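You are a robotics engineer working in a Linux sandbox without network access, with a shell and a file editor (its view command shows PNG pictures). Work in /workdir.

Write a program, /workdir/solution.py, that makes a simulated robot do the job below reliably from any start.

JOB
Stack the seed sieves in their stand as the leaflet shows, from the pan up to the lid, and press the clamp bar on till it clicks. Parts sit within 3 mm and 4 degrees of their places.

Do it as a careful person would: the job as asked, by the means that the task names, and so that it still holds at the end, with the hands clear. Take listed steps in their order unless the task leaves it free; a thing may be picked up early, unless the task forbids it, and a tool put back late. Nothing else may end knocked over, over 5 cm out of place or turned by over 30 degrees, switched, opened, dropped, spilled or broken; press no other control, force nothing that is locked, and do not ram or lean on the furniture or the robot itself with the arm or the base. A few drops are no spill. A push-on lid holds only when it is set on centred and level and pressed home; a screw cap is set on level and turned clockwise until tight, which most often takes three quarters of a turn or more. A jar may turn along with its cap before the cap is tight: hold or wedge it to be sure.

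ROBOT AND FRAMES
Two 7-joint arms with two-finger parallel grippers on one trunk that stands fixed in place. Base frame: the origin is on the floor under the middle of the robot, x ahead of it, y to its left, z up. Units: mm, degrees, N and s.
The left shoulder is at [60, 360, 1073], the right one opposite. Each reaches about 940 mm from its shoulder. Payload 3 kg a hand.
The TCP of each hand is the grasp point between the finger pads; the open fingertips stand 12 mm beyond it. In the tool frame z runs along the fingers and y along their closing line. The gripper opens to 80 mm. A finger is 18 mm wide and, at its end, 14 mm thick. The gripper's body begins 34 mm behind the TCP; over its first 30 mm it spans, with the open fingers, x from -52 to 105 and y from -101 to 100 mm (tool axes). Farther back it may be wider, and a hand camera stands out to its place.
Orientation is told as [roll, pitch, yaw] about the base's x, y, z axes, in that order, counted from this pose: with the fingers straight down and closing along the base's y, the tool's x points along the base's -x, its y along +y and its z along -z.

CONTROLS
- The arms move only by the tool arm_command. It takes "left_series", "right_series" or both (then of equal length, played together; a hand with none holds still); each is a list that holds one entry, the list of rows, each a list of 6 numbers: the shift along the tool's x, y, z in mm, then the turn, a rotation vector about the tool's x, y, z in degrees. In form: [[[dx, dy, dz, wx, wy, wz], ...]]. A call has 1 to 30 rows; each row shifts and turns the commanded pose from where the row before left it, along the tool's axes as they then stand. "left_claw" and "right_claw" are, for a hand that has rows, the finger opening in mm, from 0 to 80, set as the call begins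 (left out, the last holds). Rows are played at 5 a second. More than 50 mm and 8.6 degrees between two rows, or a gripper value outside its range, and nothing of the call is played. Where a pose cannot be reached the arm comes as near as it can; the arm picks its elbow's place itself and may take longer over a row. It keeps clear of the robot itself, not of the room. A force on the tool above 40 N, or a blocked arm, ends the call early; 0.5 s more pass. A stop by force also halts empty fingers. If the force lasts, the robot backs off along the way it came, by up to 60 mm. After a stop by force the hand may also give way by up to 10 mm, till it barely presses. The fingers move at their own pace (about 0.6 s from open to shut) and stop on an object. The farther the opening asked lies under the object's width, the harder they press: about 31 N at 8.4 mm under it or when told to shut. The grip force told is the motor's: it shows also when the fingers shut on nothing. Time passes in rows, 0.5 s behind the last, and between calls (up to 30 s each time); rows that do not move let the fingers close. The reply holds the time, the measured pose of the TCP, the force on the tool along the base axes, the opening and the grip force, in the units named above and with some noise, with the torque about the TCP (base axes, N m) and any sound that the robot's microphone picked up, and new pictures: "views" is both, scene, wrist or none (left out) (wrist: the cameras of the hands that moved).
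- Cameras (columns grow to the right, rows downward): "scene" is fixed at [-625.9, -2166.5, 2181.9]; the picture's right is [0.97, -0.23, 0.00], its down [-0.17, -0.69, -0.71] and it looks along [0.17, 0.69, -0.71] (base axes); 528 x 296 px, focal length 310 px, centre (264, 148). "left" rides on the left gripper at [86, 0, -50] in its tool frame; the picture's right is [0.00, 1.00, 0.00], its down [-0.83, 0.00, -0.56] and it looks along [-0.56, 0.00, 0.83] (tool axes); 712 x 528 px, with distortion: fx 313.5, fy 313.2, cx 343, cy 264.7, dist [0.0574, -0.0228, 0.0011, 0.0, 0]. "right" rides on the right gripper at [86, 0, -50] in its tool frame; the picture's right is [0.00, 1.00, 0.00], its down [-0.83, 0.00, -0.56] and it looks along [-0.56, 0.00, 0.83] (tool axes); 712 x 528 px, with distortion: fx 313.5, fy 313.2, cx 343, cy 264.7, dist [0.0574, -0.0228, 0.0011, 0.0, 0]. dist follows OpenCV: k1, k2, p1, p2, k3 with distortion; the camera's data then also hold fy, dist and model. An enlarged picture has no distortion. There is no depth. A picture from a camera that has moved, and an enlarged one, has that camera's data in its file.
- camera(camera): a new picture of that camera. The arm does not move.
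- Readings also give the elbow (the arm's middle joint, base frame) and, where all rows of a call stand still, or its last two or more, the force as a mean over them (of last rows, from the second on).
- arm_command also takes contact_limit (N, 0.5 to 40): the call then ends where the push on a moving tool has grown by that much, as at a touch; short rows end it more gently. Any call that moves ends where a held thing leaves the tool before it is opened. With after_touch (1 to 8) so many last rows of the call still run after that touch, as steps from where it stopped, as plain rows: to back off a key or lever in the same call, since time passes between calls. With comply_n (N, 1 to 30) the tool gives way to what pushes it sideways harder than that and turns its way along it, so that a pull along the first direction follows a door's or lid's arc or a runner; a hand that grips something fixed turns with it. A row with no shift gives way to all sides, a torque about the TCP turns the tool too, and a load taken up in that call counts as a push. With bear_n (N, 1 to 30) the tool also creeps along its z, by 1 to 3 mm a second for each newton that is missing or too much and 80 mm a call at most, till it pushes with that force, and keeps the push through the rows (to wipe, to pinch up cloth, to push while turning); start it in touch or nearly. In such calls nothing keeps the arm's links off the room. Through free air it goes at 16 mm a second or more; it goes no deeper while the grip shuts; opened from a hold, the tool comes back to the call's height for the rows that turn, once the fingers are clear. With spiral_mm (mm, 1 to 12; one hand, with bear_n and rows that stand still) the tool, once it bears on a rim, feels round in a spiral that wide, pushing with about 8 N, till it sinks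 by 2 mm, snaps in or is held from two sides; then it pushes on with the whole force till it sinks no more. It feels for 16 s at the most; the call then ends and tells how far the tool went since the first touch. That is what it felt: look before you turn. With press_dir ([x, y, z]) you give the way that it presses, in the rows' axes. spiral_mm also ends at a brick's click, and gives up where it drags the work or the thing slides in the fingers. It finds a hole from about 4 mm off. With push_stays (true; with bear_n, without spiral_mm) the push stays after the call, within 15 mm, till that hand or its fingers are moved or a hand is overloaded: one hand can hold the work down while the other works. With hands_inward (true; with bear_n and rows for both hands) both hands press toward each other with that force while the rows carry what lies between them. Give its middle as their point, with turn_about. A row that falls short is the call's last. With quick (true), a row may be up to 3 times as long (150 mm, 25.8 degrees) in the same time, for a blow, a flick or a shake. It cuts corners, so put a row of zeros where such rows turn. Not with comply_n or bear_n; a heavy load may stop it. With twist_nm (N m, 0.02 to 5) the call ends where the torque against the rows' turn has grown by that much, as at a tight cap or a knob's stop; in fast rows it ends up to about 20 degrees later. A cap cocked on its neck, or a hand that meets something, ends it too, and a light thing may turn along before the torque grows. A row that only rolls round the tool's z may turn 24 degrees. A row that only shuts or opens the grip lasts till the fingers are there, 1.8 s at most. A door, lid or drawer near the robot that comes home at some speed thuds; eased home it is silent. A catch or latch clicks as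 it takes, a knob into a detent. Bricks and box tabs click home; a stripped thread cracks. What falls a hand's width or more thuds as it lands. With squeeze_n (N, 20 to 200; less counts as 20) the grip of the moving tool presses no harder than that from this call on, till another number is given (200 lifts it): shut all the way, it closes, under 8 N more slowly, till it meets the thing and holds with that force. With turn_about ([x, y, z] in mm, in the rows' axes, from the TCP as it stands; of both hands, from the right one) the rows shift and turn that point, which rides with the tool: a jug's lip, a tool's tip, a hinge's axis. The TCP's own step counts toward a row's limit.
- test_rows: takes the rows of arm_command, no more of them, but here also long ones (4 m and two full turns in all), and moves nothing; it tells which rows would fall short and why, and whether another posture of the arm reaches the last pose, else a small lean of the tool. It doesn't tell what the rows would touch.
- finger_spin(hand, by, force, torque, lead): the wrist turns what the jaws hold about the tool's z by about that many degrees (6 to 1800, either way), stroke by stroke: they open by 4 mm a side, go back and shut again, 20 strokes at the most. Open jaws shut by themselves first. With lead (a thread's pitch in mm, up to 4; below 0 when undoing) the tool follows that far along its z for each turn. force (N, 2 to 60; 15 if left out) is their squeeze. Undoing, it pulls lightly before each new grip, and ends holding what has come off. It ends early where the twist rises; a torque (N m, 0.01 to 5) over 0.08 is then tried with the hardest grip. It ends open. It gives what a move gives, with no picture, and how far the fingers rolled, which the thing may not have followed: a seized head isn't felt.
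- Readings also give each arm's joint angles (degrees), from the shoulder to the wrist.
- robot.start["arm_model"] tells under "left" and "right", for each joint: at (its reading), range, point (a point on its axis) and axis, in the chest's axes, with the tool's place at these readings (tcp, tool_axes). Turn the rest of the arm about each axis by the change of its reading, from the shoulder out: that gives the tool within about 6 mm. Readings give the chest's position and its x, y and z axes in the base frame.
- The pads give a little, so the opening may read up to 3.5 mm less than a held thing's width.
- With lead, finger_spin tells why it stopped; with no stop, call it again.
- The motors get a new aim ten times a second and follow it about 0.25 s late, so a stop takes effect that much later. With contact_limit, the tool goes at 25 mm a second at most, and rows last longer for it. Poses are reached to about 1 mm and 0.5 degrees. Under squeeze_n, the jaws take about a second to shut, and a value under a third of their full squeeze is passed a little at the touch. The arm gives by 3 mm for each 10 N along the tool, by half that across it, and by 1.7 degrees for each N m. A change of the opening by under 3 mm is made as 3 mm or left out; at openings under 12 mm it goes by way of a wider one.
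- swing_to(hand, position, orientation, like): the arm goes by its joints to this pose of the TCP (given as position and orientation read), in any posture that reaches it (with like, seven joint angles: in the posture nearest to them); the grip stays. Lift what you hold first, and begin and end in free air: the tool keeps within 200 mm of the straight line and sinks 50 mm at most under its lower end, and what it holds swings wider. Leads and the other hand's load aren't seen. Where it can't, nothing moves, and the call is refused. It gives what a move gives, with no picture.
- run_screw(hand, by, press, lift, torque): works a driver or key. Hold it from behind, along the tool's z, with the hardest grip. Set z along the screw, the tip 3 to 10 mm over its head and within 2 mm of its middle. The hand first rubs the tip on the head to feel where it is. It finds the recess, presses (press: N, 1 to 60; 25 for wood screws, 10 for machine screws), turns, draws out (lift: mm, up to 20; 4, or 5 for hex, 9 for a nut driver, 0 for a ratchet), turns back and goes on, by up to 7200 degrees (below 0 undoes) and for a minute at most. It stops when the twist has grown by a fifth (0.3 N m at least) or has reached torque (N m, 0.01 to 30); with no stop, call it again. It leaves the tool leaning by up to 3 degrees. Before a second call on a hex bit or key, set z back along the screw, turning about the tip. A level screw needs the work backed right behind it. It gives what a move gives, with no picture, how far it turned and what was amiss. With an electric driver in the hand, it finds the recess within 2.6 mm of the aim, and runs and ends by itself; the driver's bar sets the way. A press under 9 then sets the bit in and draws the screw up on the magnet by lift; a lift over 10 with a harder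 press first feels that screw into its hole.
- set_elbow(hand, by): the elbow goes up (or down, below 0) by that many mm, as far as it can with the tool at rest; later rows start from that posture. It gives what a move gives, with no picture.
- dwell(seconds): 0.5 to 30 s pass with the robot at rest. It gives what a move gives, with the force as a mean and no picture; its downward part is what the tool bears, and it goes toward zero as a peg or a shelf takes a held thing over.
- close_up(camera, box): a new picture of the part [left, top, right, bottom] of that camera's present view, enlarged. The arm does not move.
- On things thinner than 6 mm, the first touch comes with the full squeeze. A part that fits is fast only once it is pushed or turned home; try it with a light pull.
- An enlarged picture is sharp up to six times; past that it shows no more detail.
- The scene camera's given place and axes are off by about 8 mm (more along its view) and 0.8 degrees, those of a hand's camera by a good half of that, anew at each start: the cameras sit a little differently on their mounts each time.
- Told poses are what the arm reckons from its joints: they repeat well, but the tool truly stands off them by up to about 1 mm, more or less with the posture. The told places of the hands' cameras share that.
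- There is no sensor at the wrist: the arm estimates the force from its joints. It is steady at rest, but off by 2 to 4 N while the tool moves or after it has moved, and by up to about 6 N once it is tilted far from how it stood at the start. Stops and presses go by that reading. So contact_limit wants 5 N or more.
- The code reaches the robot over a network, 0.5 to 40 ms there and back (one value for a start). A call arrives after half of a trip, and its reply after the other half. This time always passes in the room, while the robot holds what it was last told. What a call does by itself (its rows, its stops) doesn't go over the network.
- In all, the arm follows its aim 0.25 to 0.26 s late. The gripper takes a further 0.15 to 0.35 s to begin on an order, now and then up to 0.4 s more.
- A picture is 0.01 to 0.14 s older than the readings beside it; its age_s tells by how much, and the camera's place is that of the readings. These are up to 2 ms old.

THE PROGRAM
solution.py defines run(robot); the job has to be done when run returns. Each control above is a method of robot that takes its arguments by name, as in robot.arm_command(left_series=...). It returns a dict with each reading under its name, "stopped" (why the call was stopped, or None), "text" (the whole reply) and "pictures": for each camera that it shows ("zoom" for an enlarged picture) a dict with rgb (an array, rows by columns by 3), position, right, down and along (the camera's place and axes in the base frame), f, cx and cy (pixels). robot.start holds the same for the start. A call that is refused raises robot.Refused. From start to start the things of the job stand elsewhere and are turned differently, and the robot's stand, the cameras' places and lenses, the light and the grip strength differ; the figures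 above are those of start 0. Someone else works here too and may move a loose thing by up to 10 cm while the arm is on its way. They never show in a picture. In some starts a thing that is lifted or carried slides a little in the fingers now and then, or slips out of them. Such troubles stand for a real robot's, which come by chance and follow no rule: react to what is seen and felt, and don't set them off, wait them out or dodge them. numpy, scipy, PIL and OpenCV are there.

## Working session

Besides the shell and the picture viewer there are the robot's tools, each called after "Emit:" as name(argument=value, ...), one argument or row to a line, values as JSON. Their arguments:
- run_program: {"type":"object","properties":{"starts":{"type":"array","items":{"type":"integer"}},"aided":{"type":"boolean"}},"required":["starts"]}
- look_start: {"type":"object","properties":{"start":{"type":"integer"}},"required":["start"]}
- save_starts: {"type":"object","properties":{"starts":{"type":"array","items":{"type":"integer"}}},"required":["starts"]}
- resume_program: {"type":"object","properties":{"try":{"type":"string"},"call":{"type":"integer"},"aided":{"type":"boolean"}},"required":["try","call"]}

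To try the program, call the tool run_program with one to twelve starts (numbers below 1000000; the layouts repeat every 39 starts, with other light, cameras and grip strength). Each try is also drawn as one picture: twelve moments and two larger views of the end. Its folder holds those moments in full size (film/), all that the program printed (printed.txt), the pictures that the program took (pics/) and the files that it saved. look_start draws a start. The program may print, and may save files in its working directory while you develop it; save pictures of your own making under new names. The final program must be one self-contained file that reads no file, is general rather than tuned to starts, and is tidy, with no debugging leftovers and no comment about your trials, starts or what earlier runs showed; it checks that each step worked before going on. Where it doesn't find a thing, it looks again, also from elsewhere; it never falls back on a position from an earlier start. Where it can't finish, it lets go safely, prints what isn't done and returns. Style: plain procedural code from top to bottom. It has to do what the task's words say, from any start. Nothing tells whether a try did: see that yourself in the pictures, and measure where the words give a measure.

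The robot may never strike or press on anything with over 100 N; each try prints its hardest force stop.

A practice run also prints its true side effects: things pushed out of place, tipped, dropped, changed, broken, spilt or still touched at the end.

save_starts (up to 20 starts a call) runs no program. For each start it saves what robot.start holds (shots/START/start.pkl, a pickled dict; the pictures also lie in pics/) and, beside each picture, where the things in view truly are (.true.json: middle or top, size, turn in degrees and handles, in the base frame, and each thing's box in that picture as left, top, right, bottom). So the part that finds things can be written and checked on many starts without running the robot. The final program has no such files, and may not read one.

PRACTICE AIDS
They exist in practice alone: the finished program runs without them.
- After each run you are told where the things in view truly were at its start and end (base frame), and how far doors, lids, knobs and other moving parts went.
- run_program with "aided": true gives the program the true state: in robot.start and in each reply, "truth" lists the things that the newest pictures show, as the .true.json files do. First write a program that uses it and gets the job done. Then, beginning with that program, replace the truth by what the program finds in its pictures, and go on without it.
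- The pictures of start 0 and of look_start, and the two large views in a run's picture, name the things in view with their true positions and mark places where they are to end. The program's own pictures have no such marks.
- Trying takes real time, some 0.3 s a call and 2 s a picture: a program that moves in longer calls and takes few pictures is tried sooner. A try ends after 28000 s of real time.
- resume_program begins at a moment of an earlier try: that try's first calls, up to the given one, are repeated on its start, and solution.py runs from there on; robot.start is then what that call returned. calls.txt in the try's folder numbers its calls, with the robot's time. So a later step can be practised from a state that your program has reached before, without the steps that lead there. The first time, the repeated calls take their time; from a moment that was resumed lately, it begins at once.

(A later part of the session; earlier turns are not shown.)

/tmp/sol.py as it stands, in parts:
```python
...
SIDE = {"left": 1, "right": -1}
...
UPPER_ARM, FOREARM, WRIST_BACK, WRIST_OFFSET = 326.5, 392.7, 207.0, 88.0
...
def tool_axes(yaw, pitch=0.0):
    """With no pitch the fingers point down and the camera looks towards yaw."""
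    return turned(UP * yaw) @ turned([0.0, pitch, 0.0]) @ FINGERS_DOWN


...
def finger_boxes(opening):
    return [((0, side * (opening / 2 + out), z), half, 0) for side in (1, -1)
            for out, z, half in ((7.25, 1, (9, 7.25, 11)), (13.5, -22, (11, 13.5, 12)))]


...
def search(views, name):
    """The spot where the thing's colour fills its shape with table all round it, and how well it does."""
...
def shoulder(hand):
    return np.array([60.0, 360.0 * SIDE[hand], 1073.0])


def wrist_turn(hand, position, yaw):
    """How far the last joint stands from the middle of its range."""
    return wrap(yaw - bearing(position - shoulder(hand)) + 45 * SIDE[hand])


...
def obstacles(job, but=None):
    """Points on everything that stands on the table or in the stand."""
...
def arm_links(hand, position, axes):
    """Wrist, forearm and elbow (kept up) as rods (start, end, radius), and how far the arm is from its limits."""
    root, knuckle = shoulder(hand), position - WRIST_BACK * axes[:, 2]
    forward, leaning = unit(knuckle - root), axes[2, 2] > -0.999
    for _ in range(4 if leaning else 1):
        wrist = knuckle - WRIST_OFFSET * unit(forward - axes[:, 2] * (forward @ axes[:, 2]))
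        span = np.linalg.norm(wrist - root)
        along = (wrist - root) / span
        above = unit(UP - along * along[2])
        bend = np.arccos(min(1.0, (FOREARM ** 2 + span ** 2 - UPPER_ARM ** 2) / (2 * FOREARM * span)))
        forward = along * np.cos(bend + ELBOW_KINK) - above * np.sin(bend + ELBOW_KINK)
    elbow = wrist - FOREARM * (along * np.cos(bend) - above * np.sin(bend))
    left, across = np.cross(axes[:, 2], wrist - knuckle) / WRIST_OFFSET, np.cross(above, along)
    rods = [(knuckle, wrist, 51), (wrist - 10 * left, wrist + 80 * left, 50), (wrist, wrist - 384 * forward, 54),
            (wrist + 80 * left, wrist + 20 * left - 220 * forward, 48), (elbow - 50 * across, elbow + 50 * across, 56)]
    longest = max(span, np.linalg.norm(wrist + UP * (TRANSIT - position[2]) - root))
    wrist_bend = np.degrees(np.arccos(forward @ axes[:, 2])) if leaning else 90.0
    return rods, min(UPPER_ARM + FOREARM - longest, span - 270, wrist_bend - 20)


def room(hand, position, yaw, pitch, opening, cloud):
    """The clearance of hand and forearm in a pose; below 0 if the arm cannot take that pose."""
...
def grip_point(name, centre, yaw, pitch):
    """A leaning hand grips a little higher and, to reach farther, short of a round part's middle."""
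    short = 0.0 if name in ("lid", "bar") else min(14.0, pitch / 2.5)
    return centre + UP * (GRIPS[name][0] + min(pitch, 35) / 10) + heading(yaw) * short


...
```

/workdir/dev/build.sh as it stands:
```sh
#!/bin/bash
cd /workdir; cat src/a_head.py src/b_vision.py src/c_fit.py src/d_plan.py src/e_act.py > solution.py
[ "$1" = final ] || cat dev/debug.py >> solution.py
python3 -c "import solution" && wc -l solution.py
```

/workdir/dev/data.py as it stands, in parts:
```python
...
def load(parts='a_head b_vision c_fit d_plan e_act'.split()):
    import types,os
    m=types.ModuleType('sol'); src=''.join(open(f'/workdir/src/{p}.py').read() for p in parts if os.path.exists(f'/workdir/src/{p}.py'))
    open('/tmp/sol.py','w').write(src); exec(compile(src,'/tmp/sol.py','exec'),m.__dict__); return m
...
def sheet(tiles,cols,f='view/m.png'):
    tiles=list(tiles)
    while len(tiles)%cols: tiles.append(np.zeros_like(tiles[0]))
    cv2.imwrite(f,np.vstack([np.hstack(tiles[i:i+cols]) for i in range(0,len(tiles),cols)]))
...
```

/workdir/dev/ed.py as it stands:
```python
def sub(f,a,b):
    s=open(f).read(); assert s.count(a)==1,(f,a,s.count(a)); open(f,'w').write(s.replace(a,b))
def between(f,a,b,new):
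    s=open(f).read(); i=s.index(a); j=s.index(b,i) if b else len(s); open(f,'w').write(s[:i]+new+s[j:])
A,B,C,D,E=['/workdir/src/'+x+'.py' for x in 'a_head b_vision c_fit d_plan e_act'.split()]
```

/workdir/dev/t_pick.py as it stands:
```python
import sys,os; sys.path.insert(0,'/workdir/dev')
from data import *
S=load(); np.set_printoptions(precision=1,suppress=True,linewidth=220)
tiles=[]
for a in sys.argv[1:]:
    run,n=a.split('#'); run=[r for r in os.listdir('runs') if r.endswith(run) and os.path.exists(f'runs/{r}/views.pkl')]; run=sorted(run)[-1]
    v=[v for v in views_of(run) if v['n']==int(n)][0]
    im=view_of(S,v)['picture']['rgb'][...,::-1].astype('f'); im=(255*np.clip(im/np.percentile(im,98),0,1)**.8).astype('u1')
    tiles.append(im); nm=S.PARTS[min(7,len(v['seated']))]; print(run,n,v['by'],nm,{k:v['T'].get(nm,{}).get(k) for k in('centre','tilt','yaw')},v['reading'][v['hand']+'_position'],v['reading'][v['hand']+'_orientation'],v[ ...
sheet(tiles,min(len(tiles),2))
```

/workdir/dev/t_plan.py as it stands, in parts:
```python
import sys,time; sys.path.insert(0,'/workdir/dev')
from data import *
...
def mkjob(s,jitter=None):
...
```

View /workdir/view/m.png

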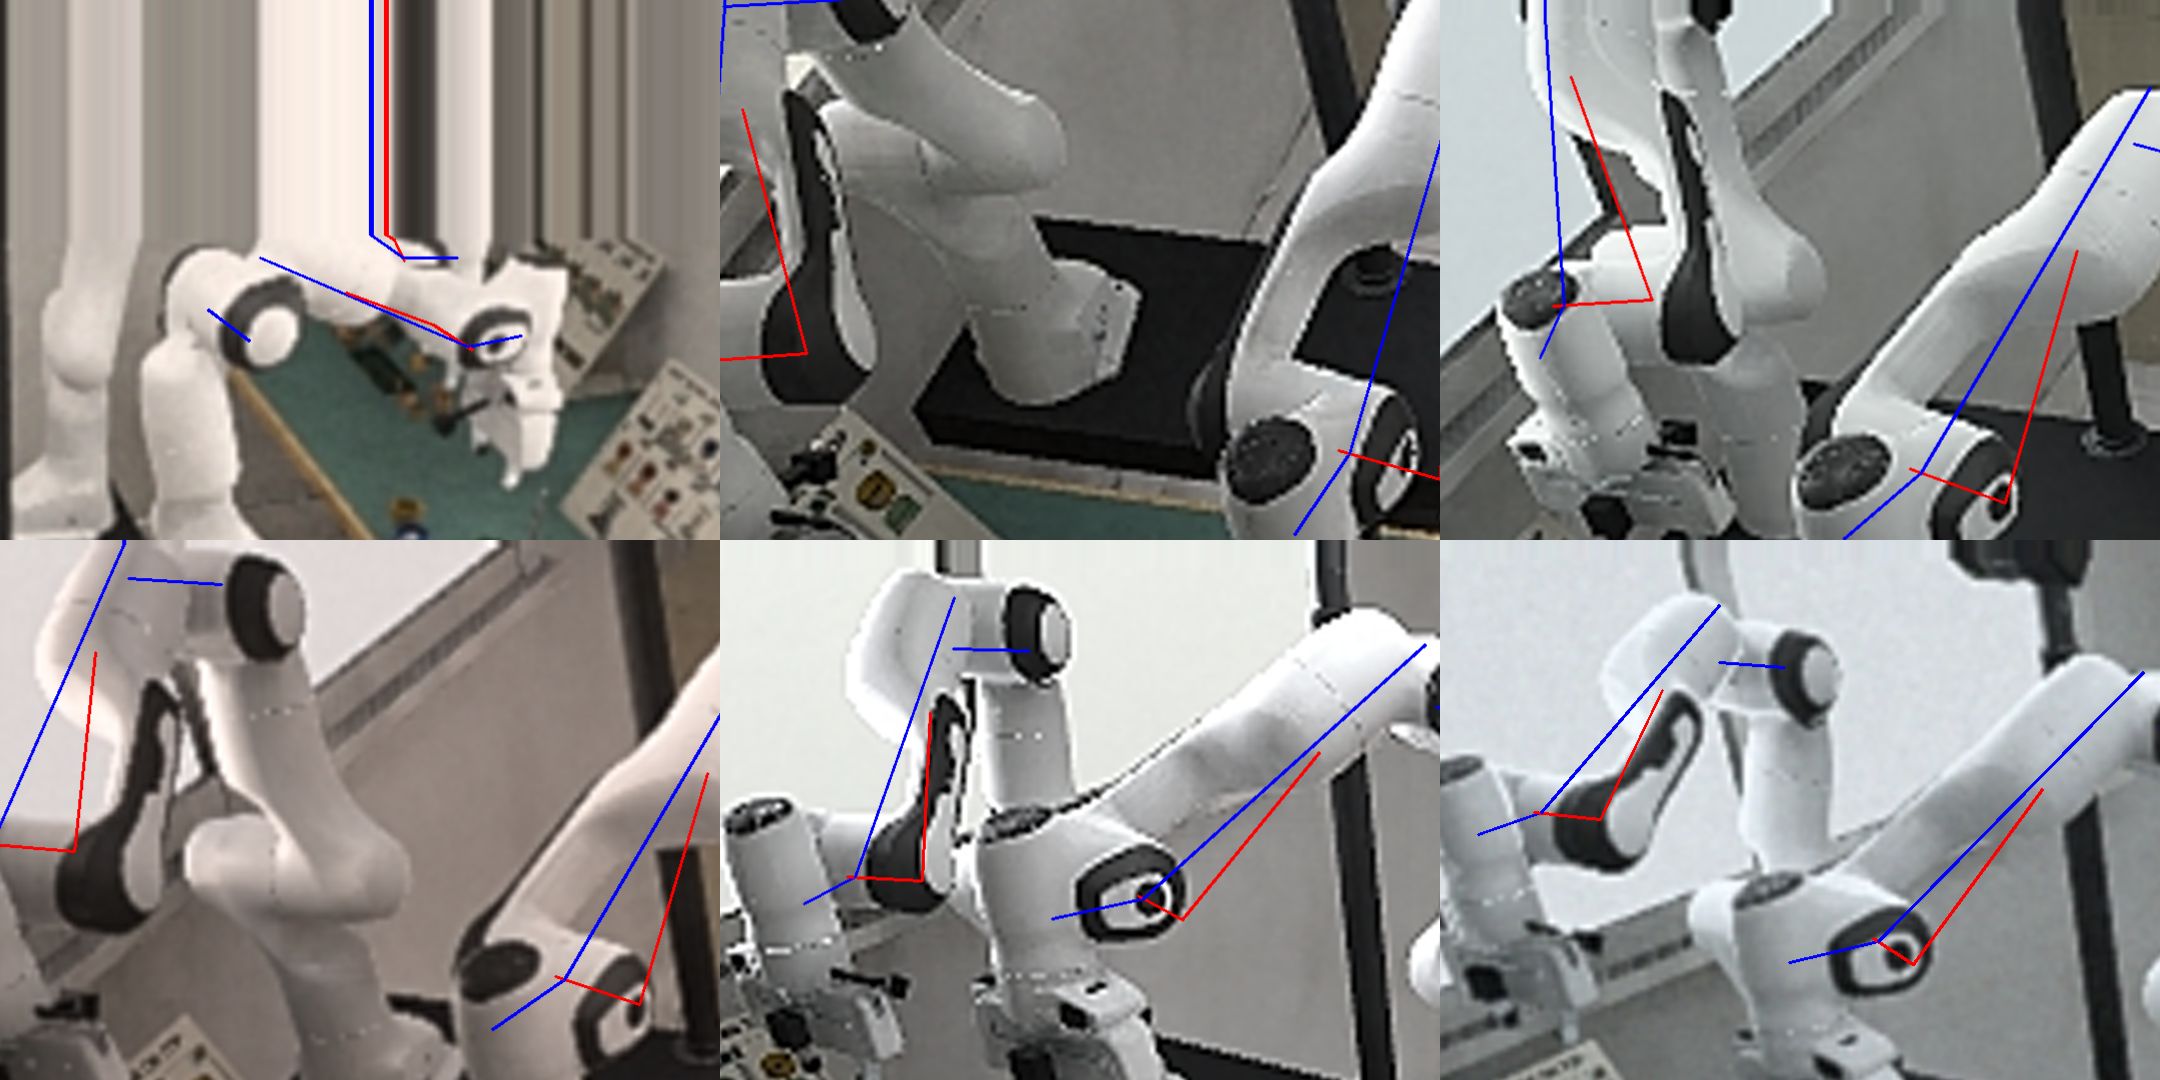

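```bash
cd /workdir && PYTHONPATH=dev python3 - <<'EOF'
from ed import *
sub(D,'''    left, across = np.cross(axes[:, 2], wrist - knuckle) / WRIST_OFFSET, np.cross(above, along)
    rods = [(knuckle, wrist, 51), (wrist - 10 * left, wrist + 80 * left, 50), (wrist, wrist - 384 * forward, 54),
            (wrist + 80 * left, wrist + 20 * left - 220 * forward, 48), (elbow - 50 * across, elbow + 50 * across, 56)]
''','''    inward, across = SIDE[hand] * np.cross(wrist - knuckle, axes[:, 2]) / WRIST_OFFSET, np.cross(above, along)
    rods = [(knuckle, wrist, 51), (wrist - 10 * inward, wrist + 80 * inward, 50), (wrist, wrist - 384 * forward, 54),
            (wrist + 80 * inward, wrist + 20 * inward - 220 * forward, 48), (elbow - 50 * across, elbow + 50 * across, 56)]
''')
EOF
cat > /tmp/c.py <<'EOF'
import sys; sys.path.insert(0,'dev')
from data import *
S=load(); np.set_printoptions(precision=0,suppress=True,linewidth=200)
job=pickle.load(open('runs/015_start96/survey137.pkl','rb')); cloud=S.obstacles(job,'blue')
for p,y,pi in [((854.5,-6.6,839.7),162,30),((850.8,-6.1,833.5),150,30),((855.7,-3.3,818),150,30),((848.8,-7.6,767),162,30)]:
    print(p,y,S.room('left',np.array(p),y,pi,72,cloud))
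EOF
python3 /tmp/c.py; grep -n "slipped" -B3 runs/01[45]_*/log.txt | grep "#" | grep -v "w [12457][0-9]\." | cut -c1-150 | sed 's/runs.01._//; s/.log.txt//' ; grep -n "#3[0-4][0-9] picture" runs/015_start96/log.txt | head -12 | tr '\n' ' '
cat > dev/t_map.py <<'EOF'
import sys; sys.path.insert(0,'/workdir/dev')
from t_plan import *
tiles=[]
for s in map(int,sys.argv[1:]):
    job=mkjob(s); im=np.full((760,760,3),255,'u1'); f=lambda p:(int(330-p[1]*.8),int(760-(p[0]-50)*.8))
    for p in S.obstacles(job): cv2.circle(im,f(p),1,(0,0,int(np.clip((p[2]-740),0,255))),-1)
    for k,p in job['places'].items(): cv2.putText(im,k+' %d,%d'%tuple(p['centre'][:2]),f(p['centre']),0,.4,(200,0,0))
    for h in S.SIDE: cv2.circle(im,f(S.shoulder(h)),6,(0,150,0),-1)
    cv2.putText(im,str(s),(10,30),0,1,(0,0,0)); tiles.append(im)
sheet(tiles,len(tiles) if len(tiles)<4 else 3)
EOF
python3 dev/t_map.py 11 34 38
```

```text
(854.5, -6.6, 839.7) 162 0.751246558904711
(850.8, -6.1, 833.5) 150 11.058654679376389
(855.7, -3.3, 818) 150 2.0702111605176228
(848.8, -7.6, 767) 162 -31.447371700842456
start93-439- 398.1       #197 l 12  -> [441.9 118.4 846.8] [0.0 -0.2 -71.8] F [-0.9 -1.8 -0.5] w 5.80 stopped in row 4 (left hand): t
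start94-425- 423.6       #195 l 5  -> [746.2 4.7 992.8] [-0.1 5.0 50.2] F [0.0 -4.1 0.1] w 0.00 stopped in row 5 (left hand): the hel
start96-595- 636.1       #281 l 12  -> [707.7 47.9 1030.5] [-0.4 0.2 -126.0] F [0.9 0.1 -0.9] w 0.00 stopped in row 12 (left hand): t
start97-401- 361.4       #178 r 12  -> [772.8 -87.6 995.6] [0.3 0.0 -64.9] F [0.1 3.2 0.9] w 0.00 stopped in row 11 (right hand): the
start99-209- 191.0       #90 l 12  -> [816.4 81.6 869.0] [-0.1 5.0 162.3] F [0.2 3.8 0.9] w 5.20 stopped in row 5 (left hand): the he
start99-418- 401.7       #186 r 11  -> [863.0 -45.7 1037.0] [0.0 29.9 -167.9] F [-0.7 0.2 1.2] w 0.00 stopped in row 11 (right hand):
616: 671.3       #300 picture right 618: 674.1       #302 picture right 621: 678.8       #305 picture left 623: 680.9       #307 picture left 625: 683.6       #309 picture left 638: 705.6       #314 picture left 645: 711.5       #318 picture left 647: 714.8       #320 picture left 649: 717.6       #322 picture left 652: 723.4       #325 picture right 654: 726.5       #327 picture right 656: 729.3       #329 picture right 
```

View /workdir/view/m.png

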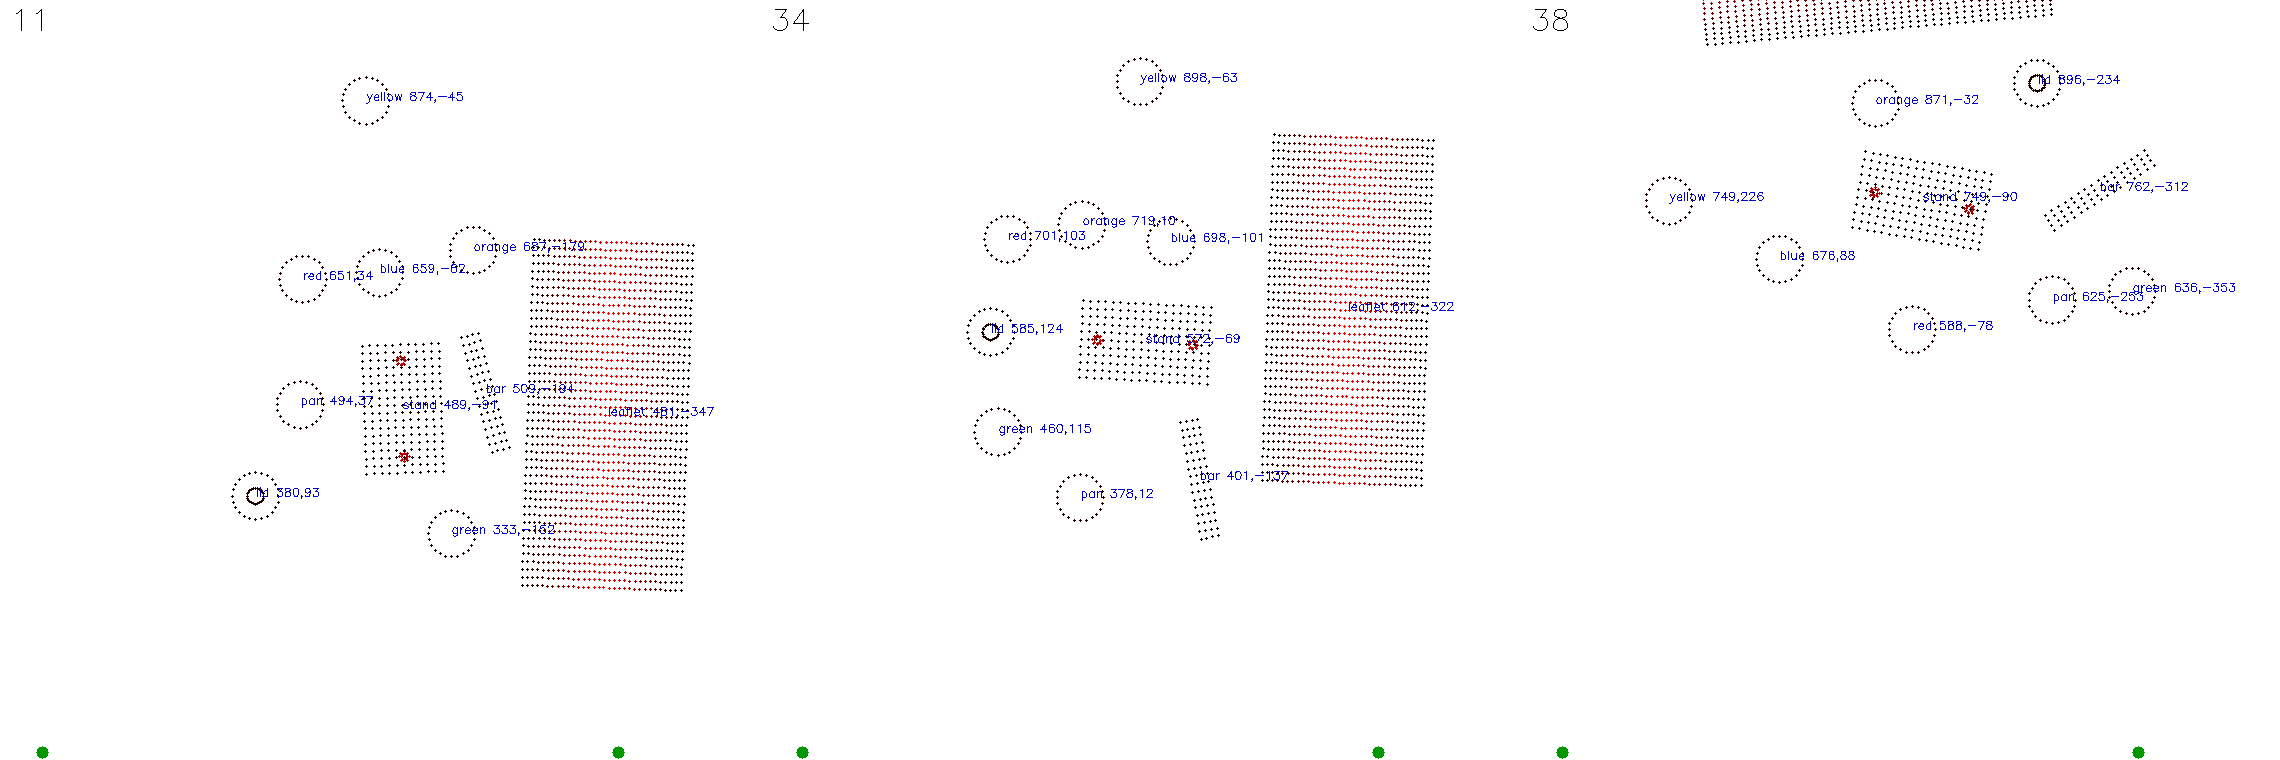

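```bash
cd /workdir && dev/build.sh; python3 dev/t_pick.py start96#314 start96#302; cat > dev/judge.py <<'EOF'
"""Summary of the logs of a batch."""
import sys,glob,re
for d in sorted(sum([glob.glob(f'/workdir/runs/{p}*') for p in sys.argv[1:]],[])):
    try: L=open(d+'/log.txt').read().split('\n')
    except OSError: continue
    print(d.split('/')[-1], L[-2][:12])
    for i,l in enumerate(L):
        if re.search(r'!! (next_move|put_back|not seated)|blocked|REFUSED|passed its limit|Error|thud|fall',l) or (re.search('PLAN .*(end=|None)',l)): print('    ',re.sub(r' elbow.*','',l)[:200])
EOF
```

```text
1187 solution.py
015_start96 314 ['approach', 'inspect'] red {'centre': [715.0, 83.0, 769.0], 'tilt': 90, 'yaw': 168.0} [718.9, 94.8, 830.1] [0.1, 0.1, -69.8] 71.6
015_start96 302 ['next_move', 'survey'] red {'centre': [715.0, 83.0, 769.0], 'tilt': 90, 'yaw': 168.0} [380.1, -60.2, 1099.7] [0.0, 25.0, 60.1] 80.0
```

View /workdir/view/m.png

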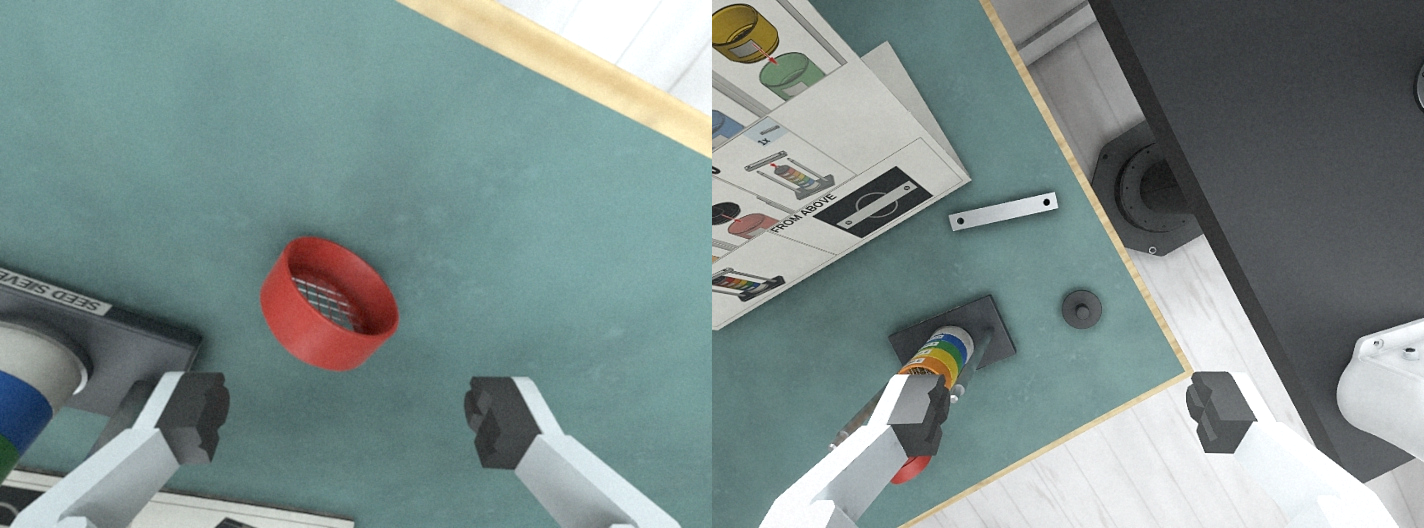

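Emit:
run_program(
  starts=[104,105,106,107,108,109,110,111,112,113,114,115],
  aided=true,
)

```text
start 104: the program ran to its end; ended at 446 s after 223 calls; force stops 1, the hardest at 40 N; side effects: none; picture: runs/016_start104/film.png
truly, at the start (base frame, mm): sieve stand middle [506.0, -9.0, 832.0], turned 173.0 degrees; seed pan middle [300.0, 88.0, 753.0], turned 78.0 degrees; blue sieve middle [737.0, -33.0, 753.0], turned 40.0 degrees; green sieve middle [349.0, -94.0, 753.0], turned 105.0 degrees; yellow sieve middle [672.0, 105.0, 753.0], turned 105.0 degrees; orange sieve middle [484.0, 131.0, 753.0], turned 178.0 degrees; red sieve middle [807.0, 83.0, 753.0], turned -95.0 degrees; sieve lid middle [558.0, -121.0, 753.0], turned 69.0 degrees; clamp bar middle [371.0, 64.0, 746.0], turned -86.0 degrees; leaflet middle [555.0, -341.0, 873.0], turned 171.0 degrees
truly, at the end (base frame, mm): sieve stand middle [506.0, -9.0, 832.0], turned 173.0 degrees; seed pan middle [506.0, -9.0, 767.0], turned 79.0 degrees; blue sieve middle [507.0, -8.0, 788.0], turned -7.0 degrees; green sieve middle [506.0, -8.0, 809.0], turned -8.0 degrees; yellow sieve middle [507.0, -8.0, 830.0], turned -8.0 degrees; orange sieve middle [507.0, -8.0, 851.0], turned -8.0 degrees; red sieve middle [507.0, -8.0, 872.0], turned -8.0 degrees; sieve lid middle [507.0, -8.0, 893.0], turned 69.0 degrees; clamp bar middle [506.0, -9.0, 913.0], turned -7.0 degrees
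red: it slipped out of the fingers
The sieves are stacked and the bar has clicked home.

start 105: the program ran to its end; ended at 551 s after 265 calls; force stops 0; side effects: none; picture: runs/016_start105/film.png
truly, at the start (base frame, mm): sieve stand middle [574.0, 29.0, 832.0], turned -8.0 degrees; seed pan middle [292.0, -20.0, 753.0], turned 77.0 degrees; blue sieve middle [598.0, -153.0, 753.0], turned -135.0 degrees; green sieve middle [717.0, 120.0, 753.0], turned 66.0 degrees; yellow sieve middle [756.0, -144.0, 753.0], turned 25.0 degrees; orange sieve middle [599.0, 143.0, 753.0], turned -37.0 degrees; red sieve middle [791.0, 22.0, 753.0], turned -102.0 degrees; sieve lid middle [385.0, 49.0, 753.0], turned -12.0 degrees; clamp bar middle [344.0, -94.0, 746.0], turned -170.0 degrees; leaflet middle [565.0, -337.0, 873.0], turned -174.0 degrees
truly, at the end (base frame, mm): sieve stand middle [574.0, 29.0, 832.0], turned -8.0 degrees; seed pan middle [574.0, 29.0, 767.0], turned 81.0 degrees; blue sieve middle [574.0, 29.0, 788.0], turned -9.0 degrees; green sieve middle [574.0, 29.0, 809.0], turned -7.0 degrees; yellow sieve middle [574.0, 30.0, 830.0], turned -7.0 degrees; orange sieve middle [575.0, 29.0, 851.0], turned -7.0 degrees; red sieve middle [575.0, 29.0, 872.0], turned -7.0 degrees; sieve lid middle [575.0, 29.0, 893.0], turned -11.0 degrees; clamp bar middle [574.0, 29.0, 913.0], turned 172.0 degrees
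yellow: it slipped out of the fingers
The sieves are stacked and the bar has clicked home.

start 106: the program ran to its end; ended at 579 s after 266 calls; force stops 0; side effects: none; picture: runs/016_start106/film.png
truly, at the start (base frame, mm): sieve stand middle [532.0, -33.0, 832.0], turned 167.0 degrees; seed pan middle [395.0, 85.0, 753.0], turned 177.0 degrees; blue sieve middle [809.0, 80.0, 753.0], turned 64.0 degrees; green sieve middle [566.0, 101.0, 753.0], turned 29.0 degrees; yellow sieve middle [735.0, -128.0, 753.0], turned -157.0 degrees; orange sieve middle [693.0, -35.0, 753.0], turned 179.0 degrees; red sieve middle [665.0, 100.0, 753.0], turned -174.0 degrees; sieve lid middle [338.0, -76.0, 753.0], turned 174.0 degrees; clamp bar middle [476.0, -160.0, 746.0], turned 5.0 degrees; leaflet middle [569.0, -326.0, 873.0], turned 180.0 degrees
truly, at the end (base frame, mm): sieve stand middle [532.0, -33.0, 832.0], turned 167.0 degrees; seed pan middle [532.0, -33.0, 767.0], turned 177.0 degrees; blue sieve middle [532.0, -32.0, 788.0], turned -13.0 degrees; green sieve middle [532.0, -32.0, 809.0], turned -15.0 degrees; yellow sieve middle [531.0, -32.0, 830.0], turned -13.0 degrees; orange sieve middle [533.0, -32.0, 851.0], turned -13.0 degrees; red sieve middle [531.0, -32.0, 872.0], turned -13.0 degrees; sieve lid middle [531.0, -32.0, 893.0], turned 175.0 degrees; clamp bar middle [532.0, -33.0, 913.0], turned -14.0 degrees
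The sieves are stacked and the bar has clicked home.

start 107: the program ran to its end; ended at 475 s after 231 calls; force stops 1, the hardest at 40 N; side effects: none; picture: runs/016_start107/film.png
truly, at the start (base frame, mm): sieve stand middle [506.0, -38.0, 832.0], turned 83.0 degrees; seed pan middle [370.0, -67.0, 753.0], turned 143.0 degrees; blue sieve middle [672.0, 138.0, 753.0], turned -159.0 degrees; green sieve middle [376.0, 62.0, 753.0], turned 70.0 degrees; yellow sieve middle [642.0, -107.0, 753.0], turned 164.0 degrees; orange sieve middle [799.0, 112.0, 753.0], turned -125.0 degrees; red sieve middle [814.0, -82.0, 753.0], turned 137.0 degrees; sieve lid middle [640.0, -13.0, 753.0], turned -142.0 degrees; clamp bar middle [271.0, -119.0, 746.0], turned -88.0 degrees; leaflet middle [633.0, -293.0, 873.0], turned -179.0 degrees
truly, at the end (base frame, mm): sieve stand middle [506.0, -38.0, 832.0], turned 83.0 degrees; seed pan middle [507.0, -38.0, 767.0], turned 151.0 degrees; blue sieve middle [507.0, -38.0, 788.0], turned -96.0 degrees; green sieve middle [508.0, -38.0, 809.0], turned -96.0 degrees; yellow sieve middle [508.0, -37.0, 830.0], turned -96.0 degrees; orange sieve middle [508.0, -37.0, 851.0], turned -96.0 degrees; red sieve middle [507.0, -37.0, 872.0], turned -96.0 degrees; sieve lid middle [507.0, -38.0, 893.0], turned -143.0 degrees; clamp bar middle [506.0, -38.0, 913.0], turned -97.0 degrees
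The sieves are stacked and the bar has clicked home.

start 108: the program ran to its end; ended at 547 s after 265 calls; force stops 0; side effects: none; picture: runs/016_start108/film.png
truly, at the start (base frame, mm): sieve stand middle [561.0, -97.0, 832.0], turned -179.0 degrees; seed pan middle [709.0, 42.0, 753.0], turned -149.0 degrees; blue sieve middle [647.0, -229.0, 753.0], turned -176.0 degrees; green sieve middle [356.0, 41.0, 753.0], turned -54.0 degrees; yellow sieve middle [852.0, 34.0, 753.0], turned 140.0 degrees; orange sieve middle [846.0, -162.0, 753.0], turned 161.0 degrees; red sieve middle [729.0, -132.0, 753.0], turned 93.0 degrees; sieve lid middle [503.0, 32.0, 753.0], turned 37.0 degrees; clamp bar middle [386.0, -209.0, 746.0], turned -7.0 degrees; leaflet middle [545.0, -416.0, 873.0], turned 180.0 degrees
truly, at the end (base frame, mm): sieve stand middle [561.0, -97.0, 832.0], turned -179.0 degrees; seed pan middle [561.0, -97.0, 767.0], turned -151.0 degrees; blue sieve middle [561.0, -97.0, 788.0], turned -178.0 degrees; green sieve middle [560.0, -97.0, 809.0], turned -177.0 degrees; yellow sieve middle [560.0, -98.0, 830.0], turned -179.0 degrees; orange sieve middle [560.0, -98.0, 851.0], turned -179.0 degrees; red sieve middle [561.0, -98.0, 872.0], turned -178.0 degrees; sieve lid middle [561.0, -97.0, 893.0], turned 37.0 degrees; clamp bar middle [561.0, -97.0, 913.0], turned 1.0 degrees
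green: it is not where it was
The sieves are stacked and the bar has clicked home.

start 109: the program ran to its end; ended at 710 s after 305 calls; force stops 0; side effects: none; picture: runs/016_start109/film.png
truly, at the start (base frame, mm): sieve stand middle [477.0, 1.0, 832.0], turned -161.0 degrees; seed pan middle [412.0, 148.0, 753.0], turned 161.0 degrees; blue sieve middle [687.0, 74.0, 753.0], turned -124.0 degrees; green sieve middle [319.0, -146.0, 753.0], turned 59.0 degrees; yellow sieve middle [873.0, -92.0, 753.0], turned 114.0 degrees; orange sieve middle [510.0, -125.0, 753.0], turned -73.0 degrees; red sieve middle [826.0, 154.0, 753.0], turned -168.0 degrees; sieve lid middle [704.0, -57.0, 753.0], turned -83.0 degrees; clamp bar middle [294.0, 103.0, 746.0], turned -110.0 degrees; leaflet middle [611.0, -294.0, 873.0], turned -177.0 degrees
truly, at the end (base frame, mm): sieve stand middle [477.0, 1.0, 832.0], turned -161.0 degrees; seed pan middle [507.0, -63.0, 761.0], turned -140.0 degrees; blue sieve middle [687.0, 74.0, 753.0], turned -124.0 degrees; green sieve middle [319.0, -146.0, 753.0], turned 59.0 degrees; yellow sieve middle [873.0, -92.0, 753.0], turned 114.0 degrees; orange sieve middle [510.0, -125.0, 753.0], turned -73.0 degrees; red sieve middle [826.0, 154.0, 753.0], turned -168.0 degrees; sieve lid middle [704.0, -57.0, 753.0], turned -83.0 degrees; clamp bar middle [294.0, 103.0, 746.0], turned -110.0 degrees
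pan: it slipped out of the fingers
pan: it is not where it was
pan: it is not where it was
pan: it is not where it was
pan: it is not where it was
pan: it is not where it was
pan: it is not where it was
pan: it is not where it was
pan: it is not where it was
pan: it is not where it was
pan: it is not where it was
pan: it is not where it was
pan: it is not where it was
pan: it is not where it was
Not in place: pan, blue, green, yellow, orange, red, lid, bar

start 110: the program ran to its end; ended at 707 s after 329 calls; force stops 0; side effects: none; picture: runs/016_start110/film.png
truly, at the start (base frame, mm): sieve stand middle [520.0, 22.0, 832.0], turned 87.0 degrees; seed pan middle [638.0, 42.0, 753.0], turned -174.0 degrees; blue sieve middle [636.0, -48.0, 753.0], turned 40.0 degrees; green sieve middle [296.0, -117.0, 753.0], turned 97.0 degrees; yellow sieve middle [745.0, -144.0, 753.0], turned -78.0 degrees; orange sieve middle [485.0, -150.0, 753.0], turned 82.0 degrees; red sieve middle [772.0, 55.0, 753.0], turned -120.0 degrees; sieve lid middle [540.0, 168.0, 753.0], turned -140.0 degrees; clamp bar middle [414.0, 19.0, 746.0], turned 110.0 degrees; leaflet middle [517.0, -323.0, 873.0], turned -174.0 degrees
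truly, at the end (base frame, mm): sieve stand middle [520.0, 22.0, 832.0], turned 87.0 degrees; seed pan middle [520.0, 23.0, 767.0], turned 152.0 degrees; blue sieve middle [521.0, 22.0, 788.0], turned -92.0 degrees; green sieve middle [520.0, 23.0, 809.0], turned -94.0 degrees; yellow sieve middle [521.0, 23.0, 830.0], turned -91.0 degrees; orange sieve middle [521.0, 22.0, 851.0], turned -94.0 degrees; red sieve middle [521.0, 22.0, 872.0], turned -91.0 degrees; sieve lid middle [521.0, 22.0, 893.0], turned -144.0 degrees; clamp bar middle [520.0, 22.0, 913.0], turned 88.0 degrees
blue: it slipped out of the fingers
The sieves are stacked and the bar has clicked home.

start 111: the program ran to its end; ended at 452 s after 229 calls; force stops 0; side effects: none; picture: runs/016_start111/film.png
truly, at the start (base frame, mm): sieve stand middle [577.0, 66.0, 832.0], turned -91.0 degrees; seed pan middle [326.0, 93.0, 753.0], turned -153.0 degrees; blue sieve middle [865.0, 57.0, 753.0], turned 57.0 degrees; green sieve middle [286.0, -44.0, 753.0], turned 156.0 degrees; yellow sieve middle [732.0, 0.0, 753.0], turned 165.0 degrees; orange sieve middle [766.0, 139.0, 753.0], turned -67.0 degrees; red sieve middle [658.0, -125.0, 753.0], turned -83.0 degrees; sieve lid middle [432.0, 108.0, 753.0], turned 148.0 degrees; clamp bar middle [550.0, -105.0, 746.0], turned 129.0 degrees; leaflet middle [545.0, -335.0, 873.0], turned -168.0 degrees
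truly, at the end (base frame, mm): sieve stand middle [577.0, 66.0, 832.0], turned -91.0 degrees; seed pan middle [578.0, 66.0, 767.0], turned -152.0 degrees; blue sieve middle [578.0, 66.0, 788.0], turned -90.0 degrees; green sieve middle [578.0, 66.0, 809.0], turned -90.0 degrees; yellow sieve middle [578.0, 66.0, 830.0], turned -90.0 degrees; orange sieve middle [578.0, 66.0, 851.0], turned -89.0 degrees; red sieve middle [578.0, 66.0, 872.0], turned -93.0 degrees; sieve lid middle [577.0, 66.0, 893.0], turned 148.0 degrees; clamp bar middle [577.0, 66.0, 913.0], turned 89.0 degrees
blue: it is not where it was
The sieves are stacked and the bar has clicked home.

start 112: the program ran to its end; ended at 591 s after 251 calls; force stops 0; side effects: none; picture: runs/016_start112/film.png
truly, at the start (base frame, mm): sieve stand middle [572.0, -69.0, 832.0], turned -93.0 degrees; seed pan middle [378.0, 12.0, 753.0], turned -32.0 degrees; blue sieve middle [698.0, -101.0, 753.0], turned -75.0 degrees; green sieve middle [460.0, 115.0, 753.0], turned 24.0 degrees; yellow sieve middle [898.0, -63.0, 753.0], turned -64.0 degrees; orange sieve middle [719.0, 10.0, 753.0], turned -177.0 degrees; red sieve middle [701.0, 103.0, 753.0], turned -70.0 degrees; sieve lid middle [585.0, 124.0, 753.0], turned -33.0 degrees; clamp bar middle [401.0, -137.0, 746.0], turned -170.0 degrees; leaflet middle [612.0, -322.0, 873.0], turned 178.0 degrees
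truly, at the end (base frame, mm): sieve stand middle [572.0, -69.0, 832.0], turned -93.0 degrees; seed pan middle [572.0, -69.0, 767.0], turned -31.0 degrees; blue sieve middle [573.0, -69.0, 788.0], turned -91.0 degrees; green sieve middle [573.0, -69.0, 809.0], turned -94.0 degrees; yellow sieve middle [898.0, -63.0, 753.0], turned -64.0 degrees; orange sieve middle [719.0, 10.0, 753.0], turned -177.0 degrees; red sieve middle [701.0, 103.0, 753.0], turned -70.0 degrees; sieve lid middle [585.0, 124.0, 753.0], turned -33.0 degrees; clamp bar middle [401.0, -137.0, 746.0], turned -170.0 degrees
yellow: no hand can get at it
yellow: no hand can get at it
yellow: no hand can get at it
yellow: no hand can get at it
yellow: no hand can get at it
yellow: no hand can get at it
yellow: no hand can get at it
yellow: no hand can get at it
yellow: no hand can get at it
yellow: no hand can get at it
yellow: no hand can get at it
yellow: no hand can get at it
yellow: no hand can get at it
yellow: no hand can get at it
Not in place: yellow, orange, red, lid, bar

start 113: the program ran to its end; ended at 413 s after 212 calls; force stops 0; side effects: none; picture: runs/016_start113/film.png
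truly, at the start (base frame, mm): sieve stand middle [566.0, -119.0, 832.0], turned 166.0 degrees; seed pan middle [305.0, 63.0, 753.0], turned -168.0 degrees; blue sieve middle [721.0, 122.0, 753.0], turned -164.0 degrees; green sieve middle [422.0, -61.0, 753.0], turned -8.0 degrees; yellow sieve middle [805.0, 24.0, 753.0], turned -149.0 degrees; orange sieve middle [693.0, 20.0, 753.0], turned -42.0 degrees; red sieve middle [565.0, 110.0, 753.0], turned -77.0 degrees; sieve lid middle [397.0, 122.0, 753.0], turned 91.0 degrees; clamp bar middle [331.0, -98.0, 746.0], turned 90.0 degrees; leaflet middle [544.0, -333.0, 873.0], turned 174.0 degrees
truly, at the end (base frame, mm): sieve stand middle [566.0, -119.0, 832.0], turned 166.0 degrees; seed pan middle [566.0, -120.0, 767.0], turned -170.0 degrees; blue sieve middle [567.0, -119.0, 788.0], turned -15.0 degrees; green sieve middle [568.0, -119.0, 809.0], turned -15.0 degrees; yellow sieve middle [567.0, -119.0, 830.0], turned -16.0 degrees; orange sieve middle [567.0, -119.0, 851.0], turned -15.0 degrees; red sieve middle [567.0, -119.0, 872.0], turned -16.0 degrees; sieve lid middle [566.0, -119.0, 893.0], turned 91.0 degrees; clamp bar middle [566.0, -119.0, 913.0], turned 165.0 degrees
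The sieves are stacked and the bar has clicked home.

start 114: the program ran to its end; ended at 549 s after 275 calls; force stops 0; side effects: none; picture: runs/016_start114/film.png
truly, at the start (base frame, mm): sieve stand middle [646.0, -14.0, 832.0], turned -164.0 degrees; seed pan middle [570.0, -192.0, 753.0], turned -92.0 degrees; blue sieve middle [806.0, 56.0, 753.0], turned -65.0 degrees; green sieve middle [436.0, -58.0, 753.0], turned -119.0 degrees; yellow sieve middle [705.0, 134.0, 753.0], turned -146.0 degrees; orange sieve middle [767.0, 260.0, 753.0], turned -66.0 degrees; red sieve middle [642.0, 210.0, 753.0], turned -52.0 degrees; sieve lid middle [552.0, 88.0, 753.0], turned -172.0 degrees; clamp bar middle [673.0, -200.0, 746.0], turned 39.0 degrees; leaflet middle [920.0, -163.0, 873.0], turned -130.0 degrees
truly, at the end (base frame, mm): sieve stand middle [646.0, -14.0, 832.0], turned -164.0 degrees; seed pan middle [647.0, -14.0, 767.0], turned -90.0 degrees; blue sieve middle [647.0, -15.0, 788.0], turned -164.0 degrees; green sieve middle [648.0, -14.0, 809.0], turned -162.0 degrees; yellow sieve middle [648.0, -15.0, 830.0], turned -163.0 degrees; orange sieve middle [648.0, -16.0, 851.0], turned -164.0 degrees; red sieve middle [647.0, -16.0, 872.0], turned -164.0 degrees; sieve lid middle [648.0, -15.0, 893.0], turned 173.0 degrees; clamp bar middle [646.0, -14.0, 913.0], turned 16.0 degrees
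green: something is in the hand's way
lid: it slipped out of the fingers
The sieves are stacked and the bar has clicked home.

start 115: the program ran to its end; ended at 548 s after 270 calls; force stops 0; side effects: none; picture: runs/016_start115/film.png
truly, at the start (base frame, mm): sieve stand middle [527.0, -21.0, 832.0], turned -13.0 degrees; blue sieve middle [740.0, -217.0, 753.0], turned -85.0 degrees; green sieve middle [357.0, -250.0, 753.0], turned -174.0 degrees; yellow sieve middle [704.0, -129.0, 753.0], turned -121.0 degrees; orange sieve middle [726.0, -32.0, 753.0], turned -11.0 degrees; red sieve middle [857.0, 16.0, 753.0], turned 56.0 degrees; sieve lid middle [325.0, 13.0, 753.0], turned 22.0 degrees; clamp bar middle [479.0, -189.0, 746.0], turned 26.0 degrees; leaflet middle [486.0, -434.0, 873.0], turned -170.0 degrees
truly, at the end (base frame, mm): sieve stand middle [527.0, -21.0, 832.0], turned -13.0 degrees; seed pan middle [527.0, -21.0, 767.0], turned -172.0 degrees; blue sieve middle [528.0, -21.0, 788.0], turned -14.0 degrees; green sieve middle [528.0, -21.0, 809.0], turned -14.0 degrees; yellow sieve middle [529.0, -20.0, 830.0], turned -15.0 degrees; orange sieve middle [529.0, -20.0, 851.0], turned -15.0 degrees; red sieve middle [529.0, -20.0, 872.0], turned -15.0 degrees; sieve lid middle [529.0, -21.0, 893.0], turned 22.0 degrees; clamp bar middle [527.0, -21.0, 913.0], turned -13.0 degrees
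pan: it slipped out of the fingers
orange: it slipped out of the fingers
The sieves are stacked and the bar has clicked home.
```

```bash
cd /workdir; python3 dev/judge.py 016 | grep -v "not where\|no hand\|None" | cut -c1-190; grep -B4 -m1 "slipped" runs/016_start109/log.txt | cut -c1-200;  grep -B5 -m1 "hand's way" runs/016_start114/log.txt | cut -c1-230; cat > /tmp/c.py <<'EOF'
import sys; sys.path.insert(0,'dev')
from t_plan import *
def parts(hand,position,yaw,pitch,opening,cloud):
    axes=S.tool_axes(yaw,pitch); rods,spare=S.arm_links(hand,position,axes); o=[spare,150-abs(S.wrist_turn(hand,position,yaw))]
    local=(cloud-position)@axes; l=99
    for middle,half,rounding in S.HAND+S.finger_boxes(opening):
        out=np.maximum(np.abs(local-middle)-half,0); flat=np.maximum(np.hypot(out[:,0],out[:,1])-rounding,0); l=min(l,np.hypot(flat,out[:,2]).min())
    o.append(l)
    for s,e,r in rods:
        line=e-s; n=s+np.clip((cloud-s)@line/(line@line),0,1)[:,None]*line; o.append((np.linalg.norm(cloud-n,axis=1)-r).min())
    return np.array(o)
for s,n in ((34,'yellow'),(38,'orange')):
    job=mkjob(s); cloud=S.obstacles(job,n); c=job['places'][n]['centre']
    for h in S.SIDE:
        R=[(parts(h,S.grip_point(n,c,y,p),y,p,72,cloud),y,p) for y in range(120,260,4) for p in range(10,60,5)]
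        R.sort(key=lambda r:-r[0].min())
        for r in R[:3]: print(s,h,*r)
EOF
python3 /tmp/c.py
```

```text
016_start104  445.5 END
      276.9       #137 swing l -> [805.4 85.9 1039.2] [0.3 4.9 162.2] J (17 51 6 47 -5 77 -176) w 4.20 stopped (left hand): the held thing left the tool; the commanded pose is now the measur
      277.5 !! next_move it slipped out of the fingers
      433.2       #219 l 28 {contact_limit=32.00} -> [505.7 -9.0 919.5] [-0.1 -0.1 -6.9] F [-6.1 0.9 2.6] w 21.30 stopped in row 22 (left hand): the force on the tool passed its limit at 40 
016_start105  550.9 END
      193.7       #96 swing r -> [689.9 -57.2 1042.5] [-0.6 0.0 41.9] J (25 28 1 83 -1 68 -16) w 4.40 stopped (right hand): the held thing left the tool; the commanded pose is now the measur
      195.1 !! next_move it slipped out of the fingers
016_start106  578.7 END
      409.0 PLAN bar {hand=left yaw=244.38 pitch=0.00 point=[378.4 -168.3 755.5] end=[396.4 -166.9 755.5]} 5.36
      432.6 PLAN bar {hand=left yaw=244.45 pitch=12.00 point=[574.1 -154.8 757.1] end=[466.5 -163.2 757.1]} 8.10
016_start107  474.6 END
      463.1       #227 l 28 {contact_limit=32.00} -> [506.5 -38.6 919.2] [0.0 0.2 -97.2] F [-1.3 1.6 0.1] w 21.60 stopped in row 26 (left hand): the force on the tool passed its limit at 40 
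016_start108  546.7 END
016_start109  709.7 END
       65.4       #30 r 5 {contact_limit=9.00} -> [478.5 1.8 917.2] [0.1 0.4 52.3] F [-1.6 1.8 -0.8] w 46.60 stopped in row 2 (right hand): the held thing left the tool; the commanded pose i
       68.8 !! next_move it slipped out of the fingers
016_start110  707.1 END
      199.6       #83 l 12  -> [630.8 -117.5 961.9] [0.2 0.1 -23.0] F [0.1 -3.2 0.8] w 4.20 stopped in row 9 (left hand): the held thing left the tool; the commanded pose is now the  thud
      201.9 !! next_move it slipped out of the fingers
      569.1 PLAN bar {hand=left yaw=380.29 pitch=0.00 point=[448.0 -69.5 755.5] end=[441.7 -52.6 755.5]} 1.00
      584.1 PLAN bar {hand=left yaw=380.03 pitch=0.00 point=[447.0 -69.8 755.5] end=[440.8 -52.9 755.5]} 1.12
016_start111  452.5 END
016_start112  591.2 END
016_start113  412.8 END
016_start114  548.8 END
      189.8 !! next_move something is in the hand's way
      399.1       #201 l 12  -> [553.1 88.8 939.3] [0.0 0.1 9.9] F [1.8 0.4 -1.8] w 0.00 stopped in row 8 (left hand): the held thing left the tool; the commanded pose is now the  thud
      401.1 !! next_move it slipped out of the fingers
016_start115  547.9 END
       64.2       #30 r 5 {contact_limit=9.00} -> [528.4 -21.6 858.7] [-0.2 0.1 19.8] F [-0.8 1.3 -0.8] w 0.00 stopped in row 4 (right hand): the held thing left the tool; the commanded pose
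       70.2 !! next_move it slipped out of the fingers
      312.3       #148 r 12  -> [726.9 -31.2 1006.8] [0.1 0.3 41.0] F [-1.1 0.6 -2.8] w 0.00 stopped in row 11 (right hand): the held thing left the tool; the commanded pose is now th thud
      314.9 !! next_move it slipped out of the fingers
  65.4    fit pan [479.1 1.3 966.4] moved [0.6 -0.1 0.7] yaw 52.30 tilt [-0.0 -0.0] q 0.05 err[1.1 2.3 6.4] true yaw 163.0 tilt 0
  65.4    held {name=pan centre=[0.7 -2.3 25.4] seen=True} err[2.0 0.6 -0.2] true yaw 163.0 tilt 0
  65.4    fit stand [478.8 2.9 735.4] moved [0.5 1.1 -4.6] yaw 19.04 tilt [0.0 0.0] q 0.94 err[1.8 1.9 -4.6] true yaw -161.0 tilt 0
  65.4       #30 r 5 {contact_limit=9.00} -> [478.5 1.8 917.2] [0.1 0.4 52.3] F [-1.6 1.8 -0.8] w 46.60 stopped in row 2 (right hand): the held thing left the tool; the commanded pose is now the thud 
  68.8 !! next_move it slipped out of the fingers
 184.8 inspect green {centre=[437.5 -58.4 740.0] yaw=None label=150.00 sharpness=0.51} [4.5 3.7 -10.6 -0.1 -0.1 0.2]
 184.8 PLAN green {merit=12.61 hand=left yaw=381.00 pitch=0.00 point=[437.5 -58.4 764.0] put=336.98} 0.12
 184.8       #85 l 1 {contact_limit=9.00} -> [436.9 -58.1 789.1] [0.1 0.1 21.1] F [0.1 0.3 -0.2] w 72.30   elbow (215 189 1304)
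 187.3       #86 l 1 {contact_limit=9.00} -> [438.1 -58.9 780.0] [-0.1 -0.2 21.1] F [-0.3 0.8 0.6] w 72.30 stopped in row 1 (left hand): the force on the tool changed by as much as was asked; the c  elbow (219 184 1298)
 188.7       #87 l 1 {contact_limit=12.00} -> [437.7 -58.9 779.8] [-0.3 -0.2 21.2] F [-0.5 -0.1 0.8] w 72.30 stopped in row 1 (left hand): the force on the tool changed by as much as was asked; the c  elbow (218 184 1298)
 189.8 !! next_move something is in the hand's way
34 left [-30.  14.  54.  16.  17.  13. -14. 161.] 152 50
34 left [-30.  18.  53.  18.  12.  15.  -5. 161.] 156 50
34 left [-30.  14.  59.  34.  35.  31. -10. 167.] 152 45
34 right [-7.  6. 59. 59. 57. -4.  7. -8.] 208 40
34 right [-9. 10. 61. 54. 53. -4. -4. -7.] 204 40
34 right [ -4.   2.  57.  65.  62.  -0.  16. -10.] 212 40
38 left [  0.   1.   0.  38.  36.  58.  38. 343.] 140 40
38 left [ -0.   5.   0.  31.  44.  55.  46. 347.] 144 40
38 left [ -0.   1.   0.  42.  27.  52.  29. 338.] 140 45
38 right [  0.  62.   0.   3.  15.  16.  51. 277.] 156 45
38 right [  1.  62.   0.  10.  16.  18.  40. 282.] 156 50
38 right [  2.  62.   0.  18.  19.  21.  30. 285.] 156 55
```

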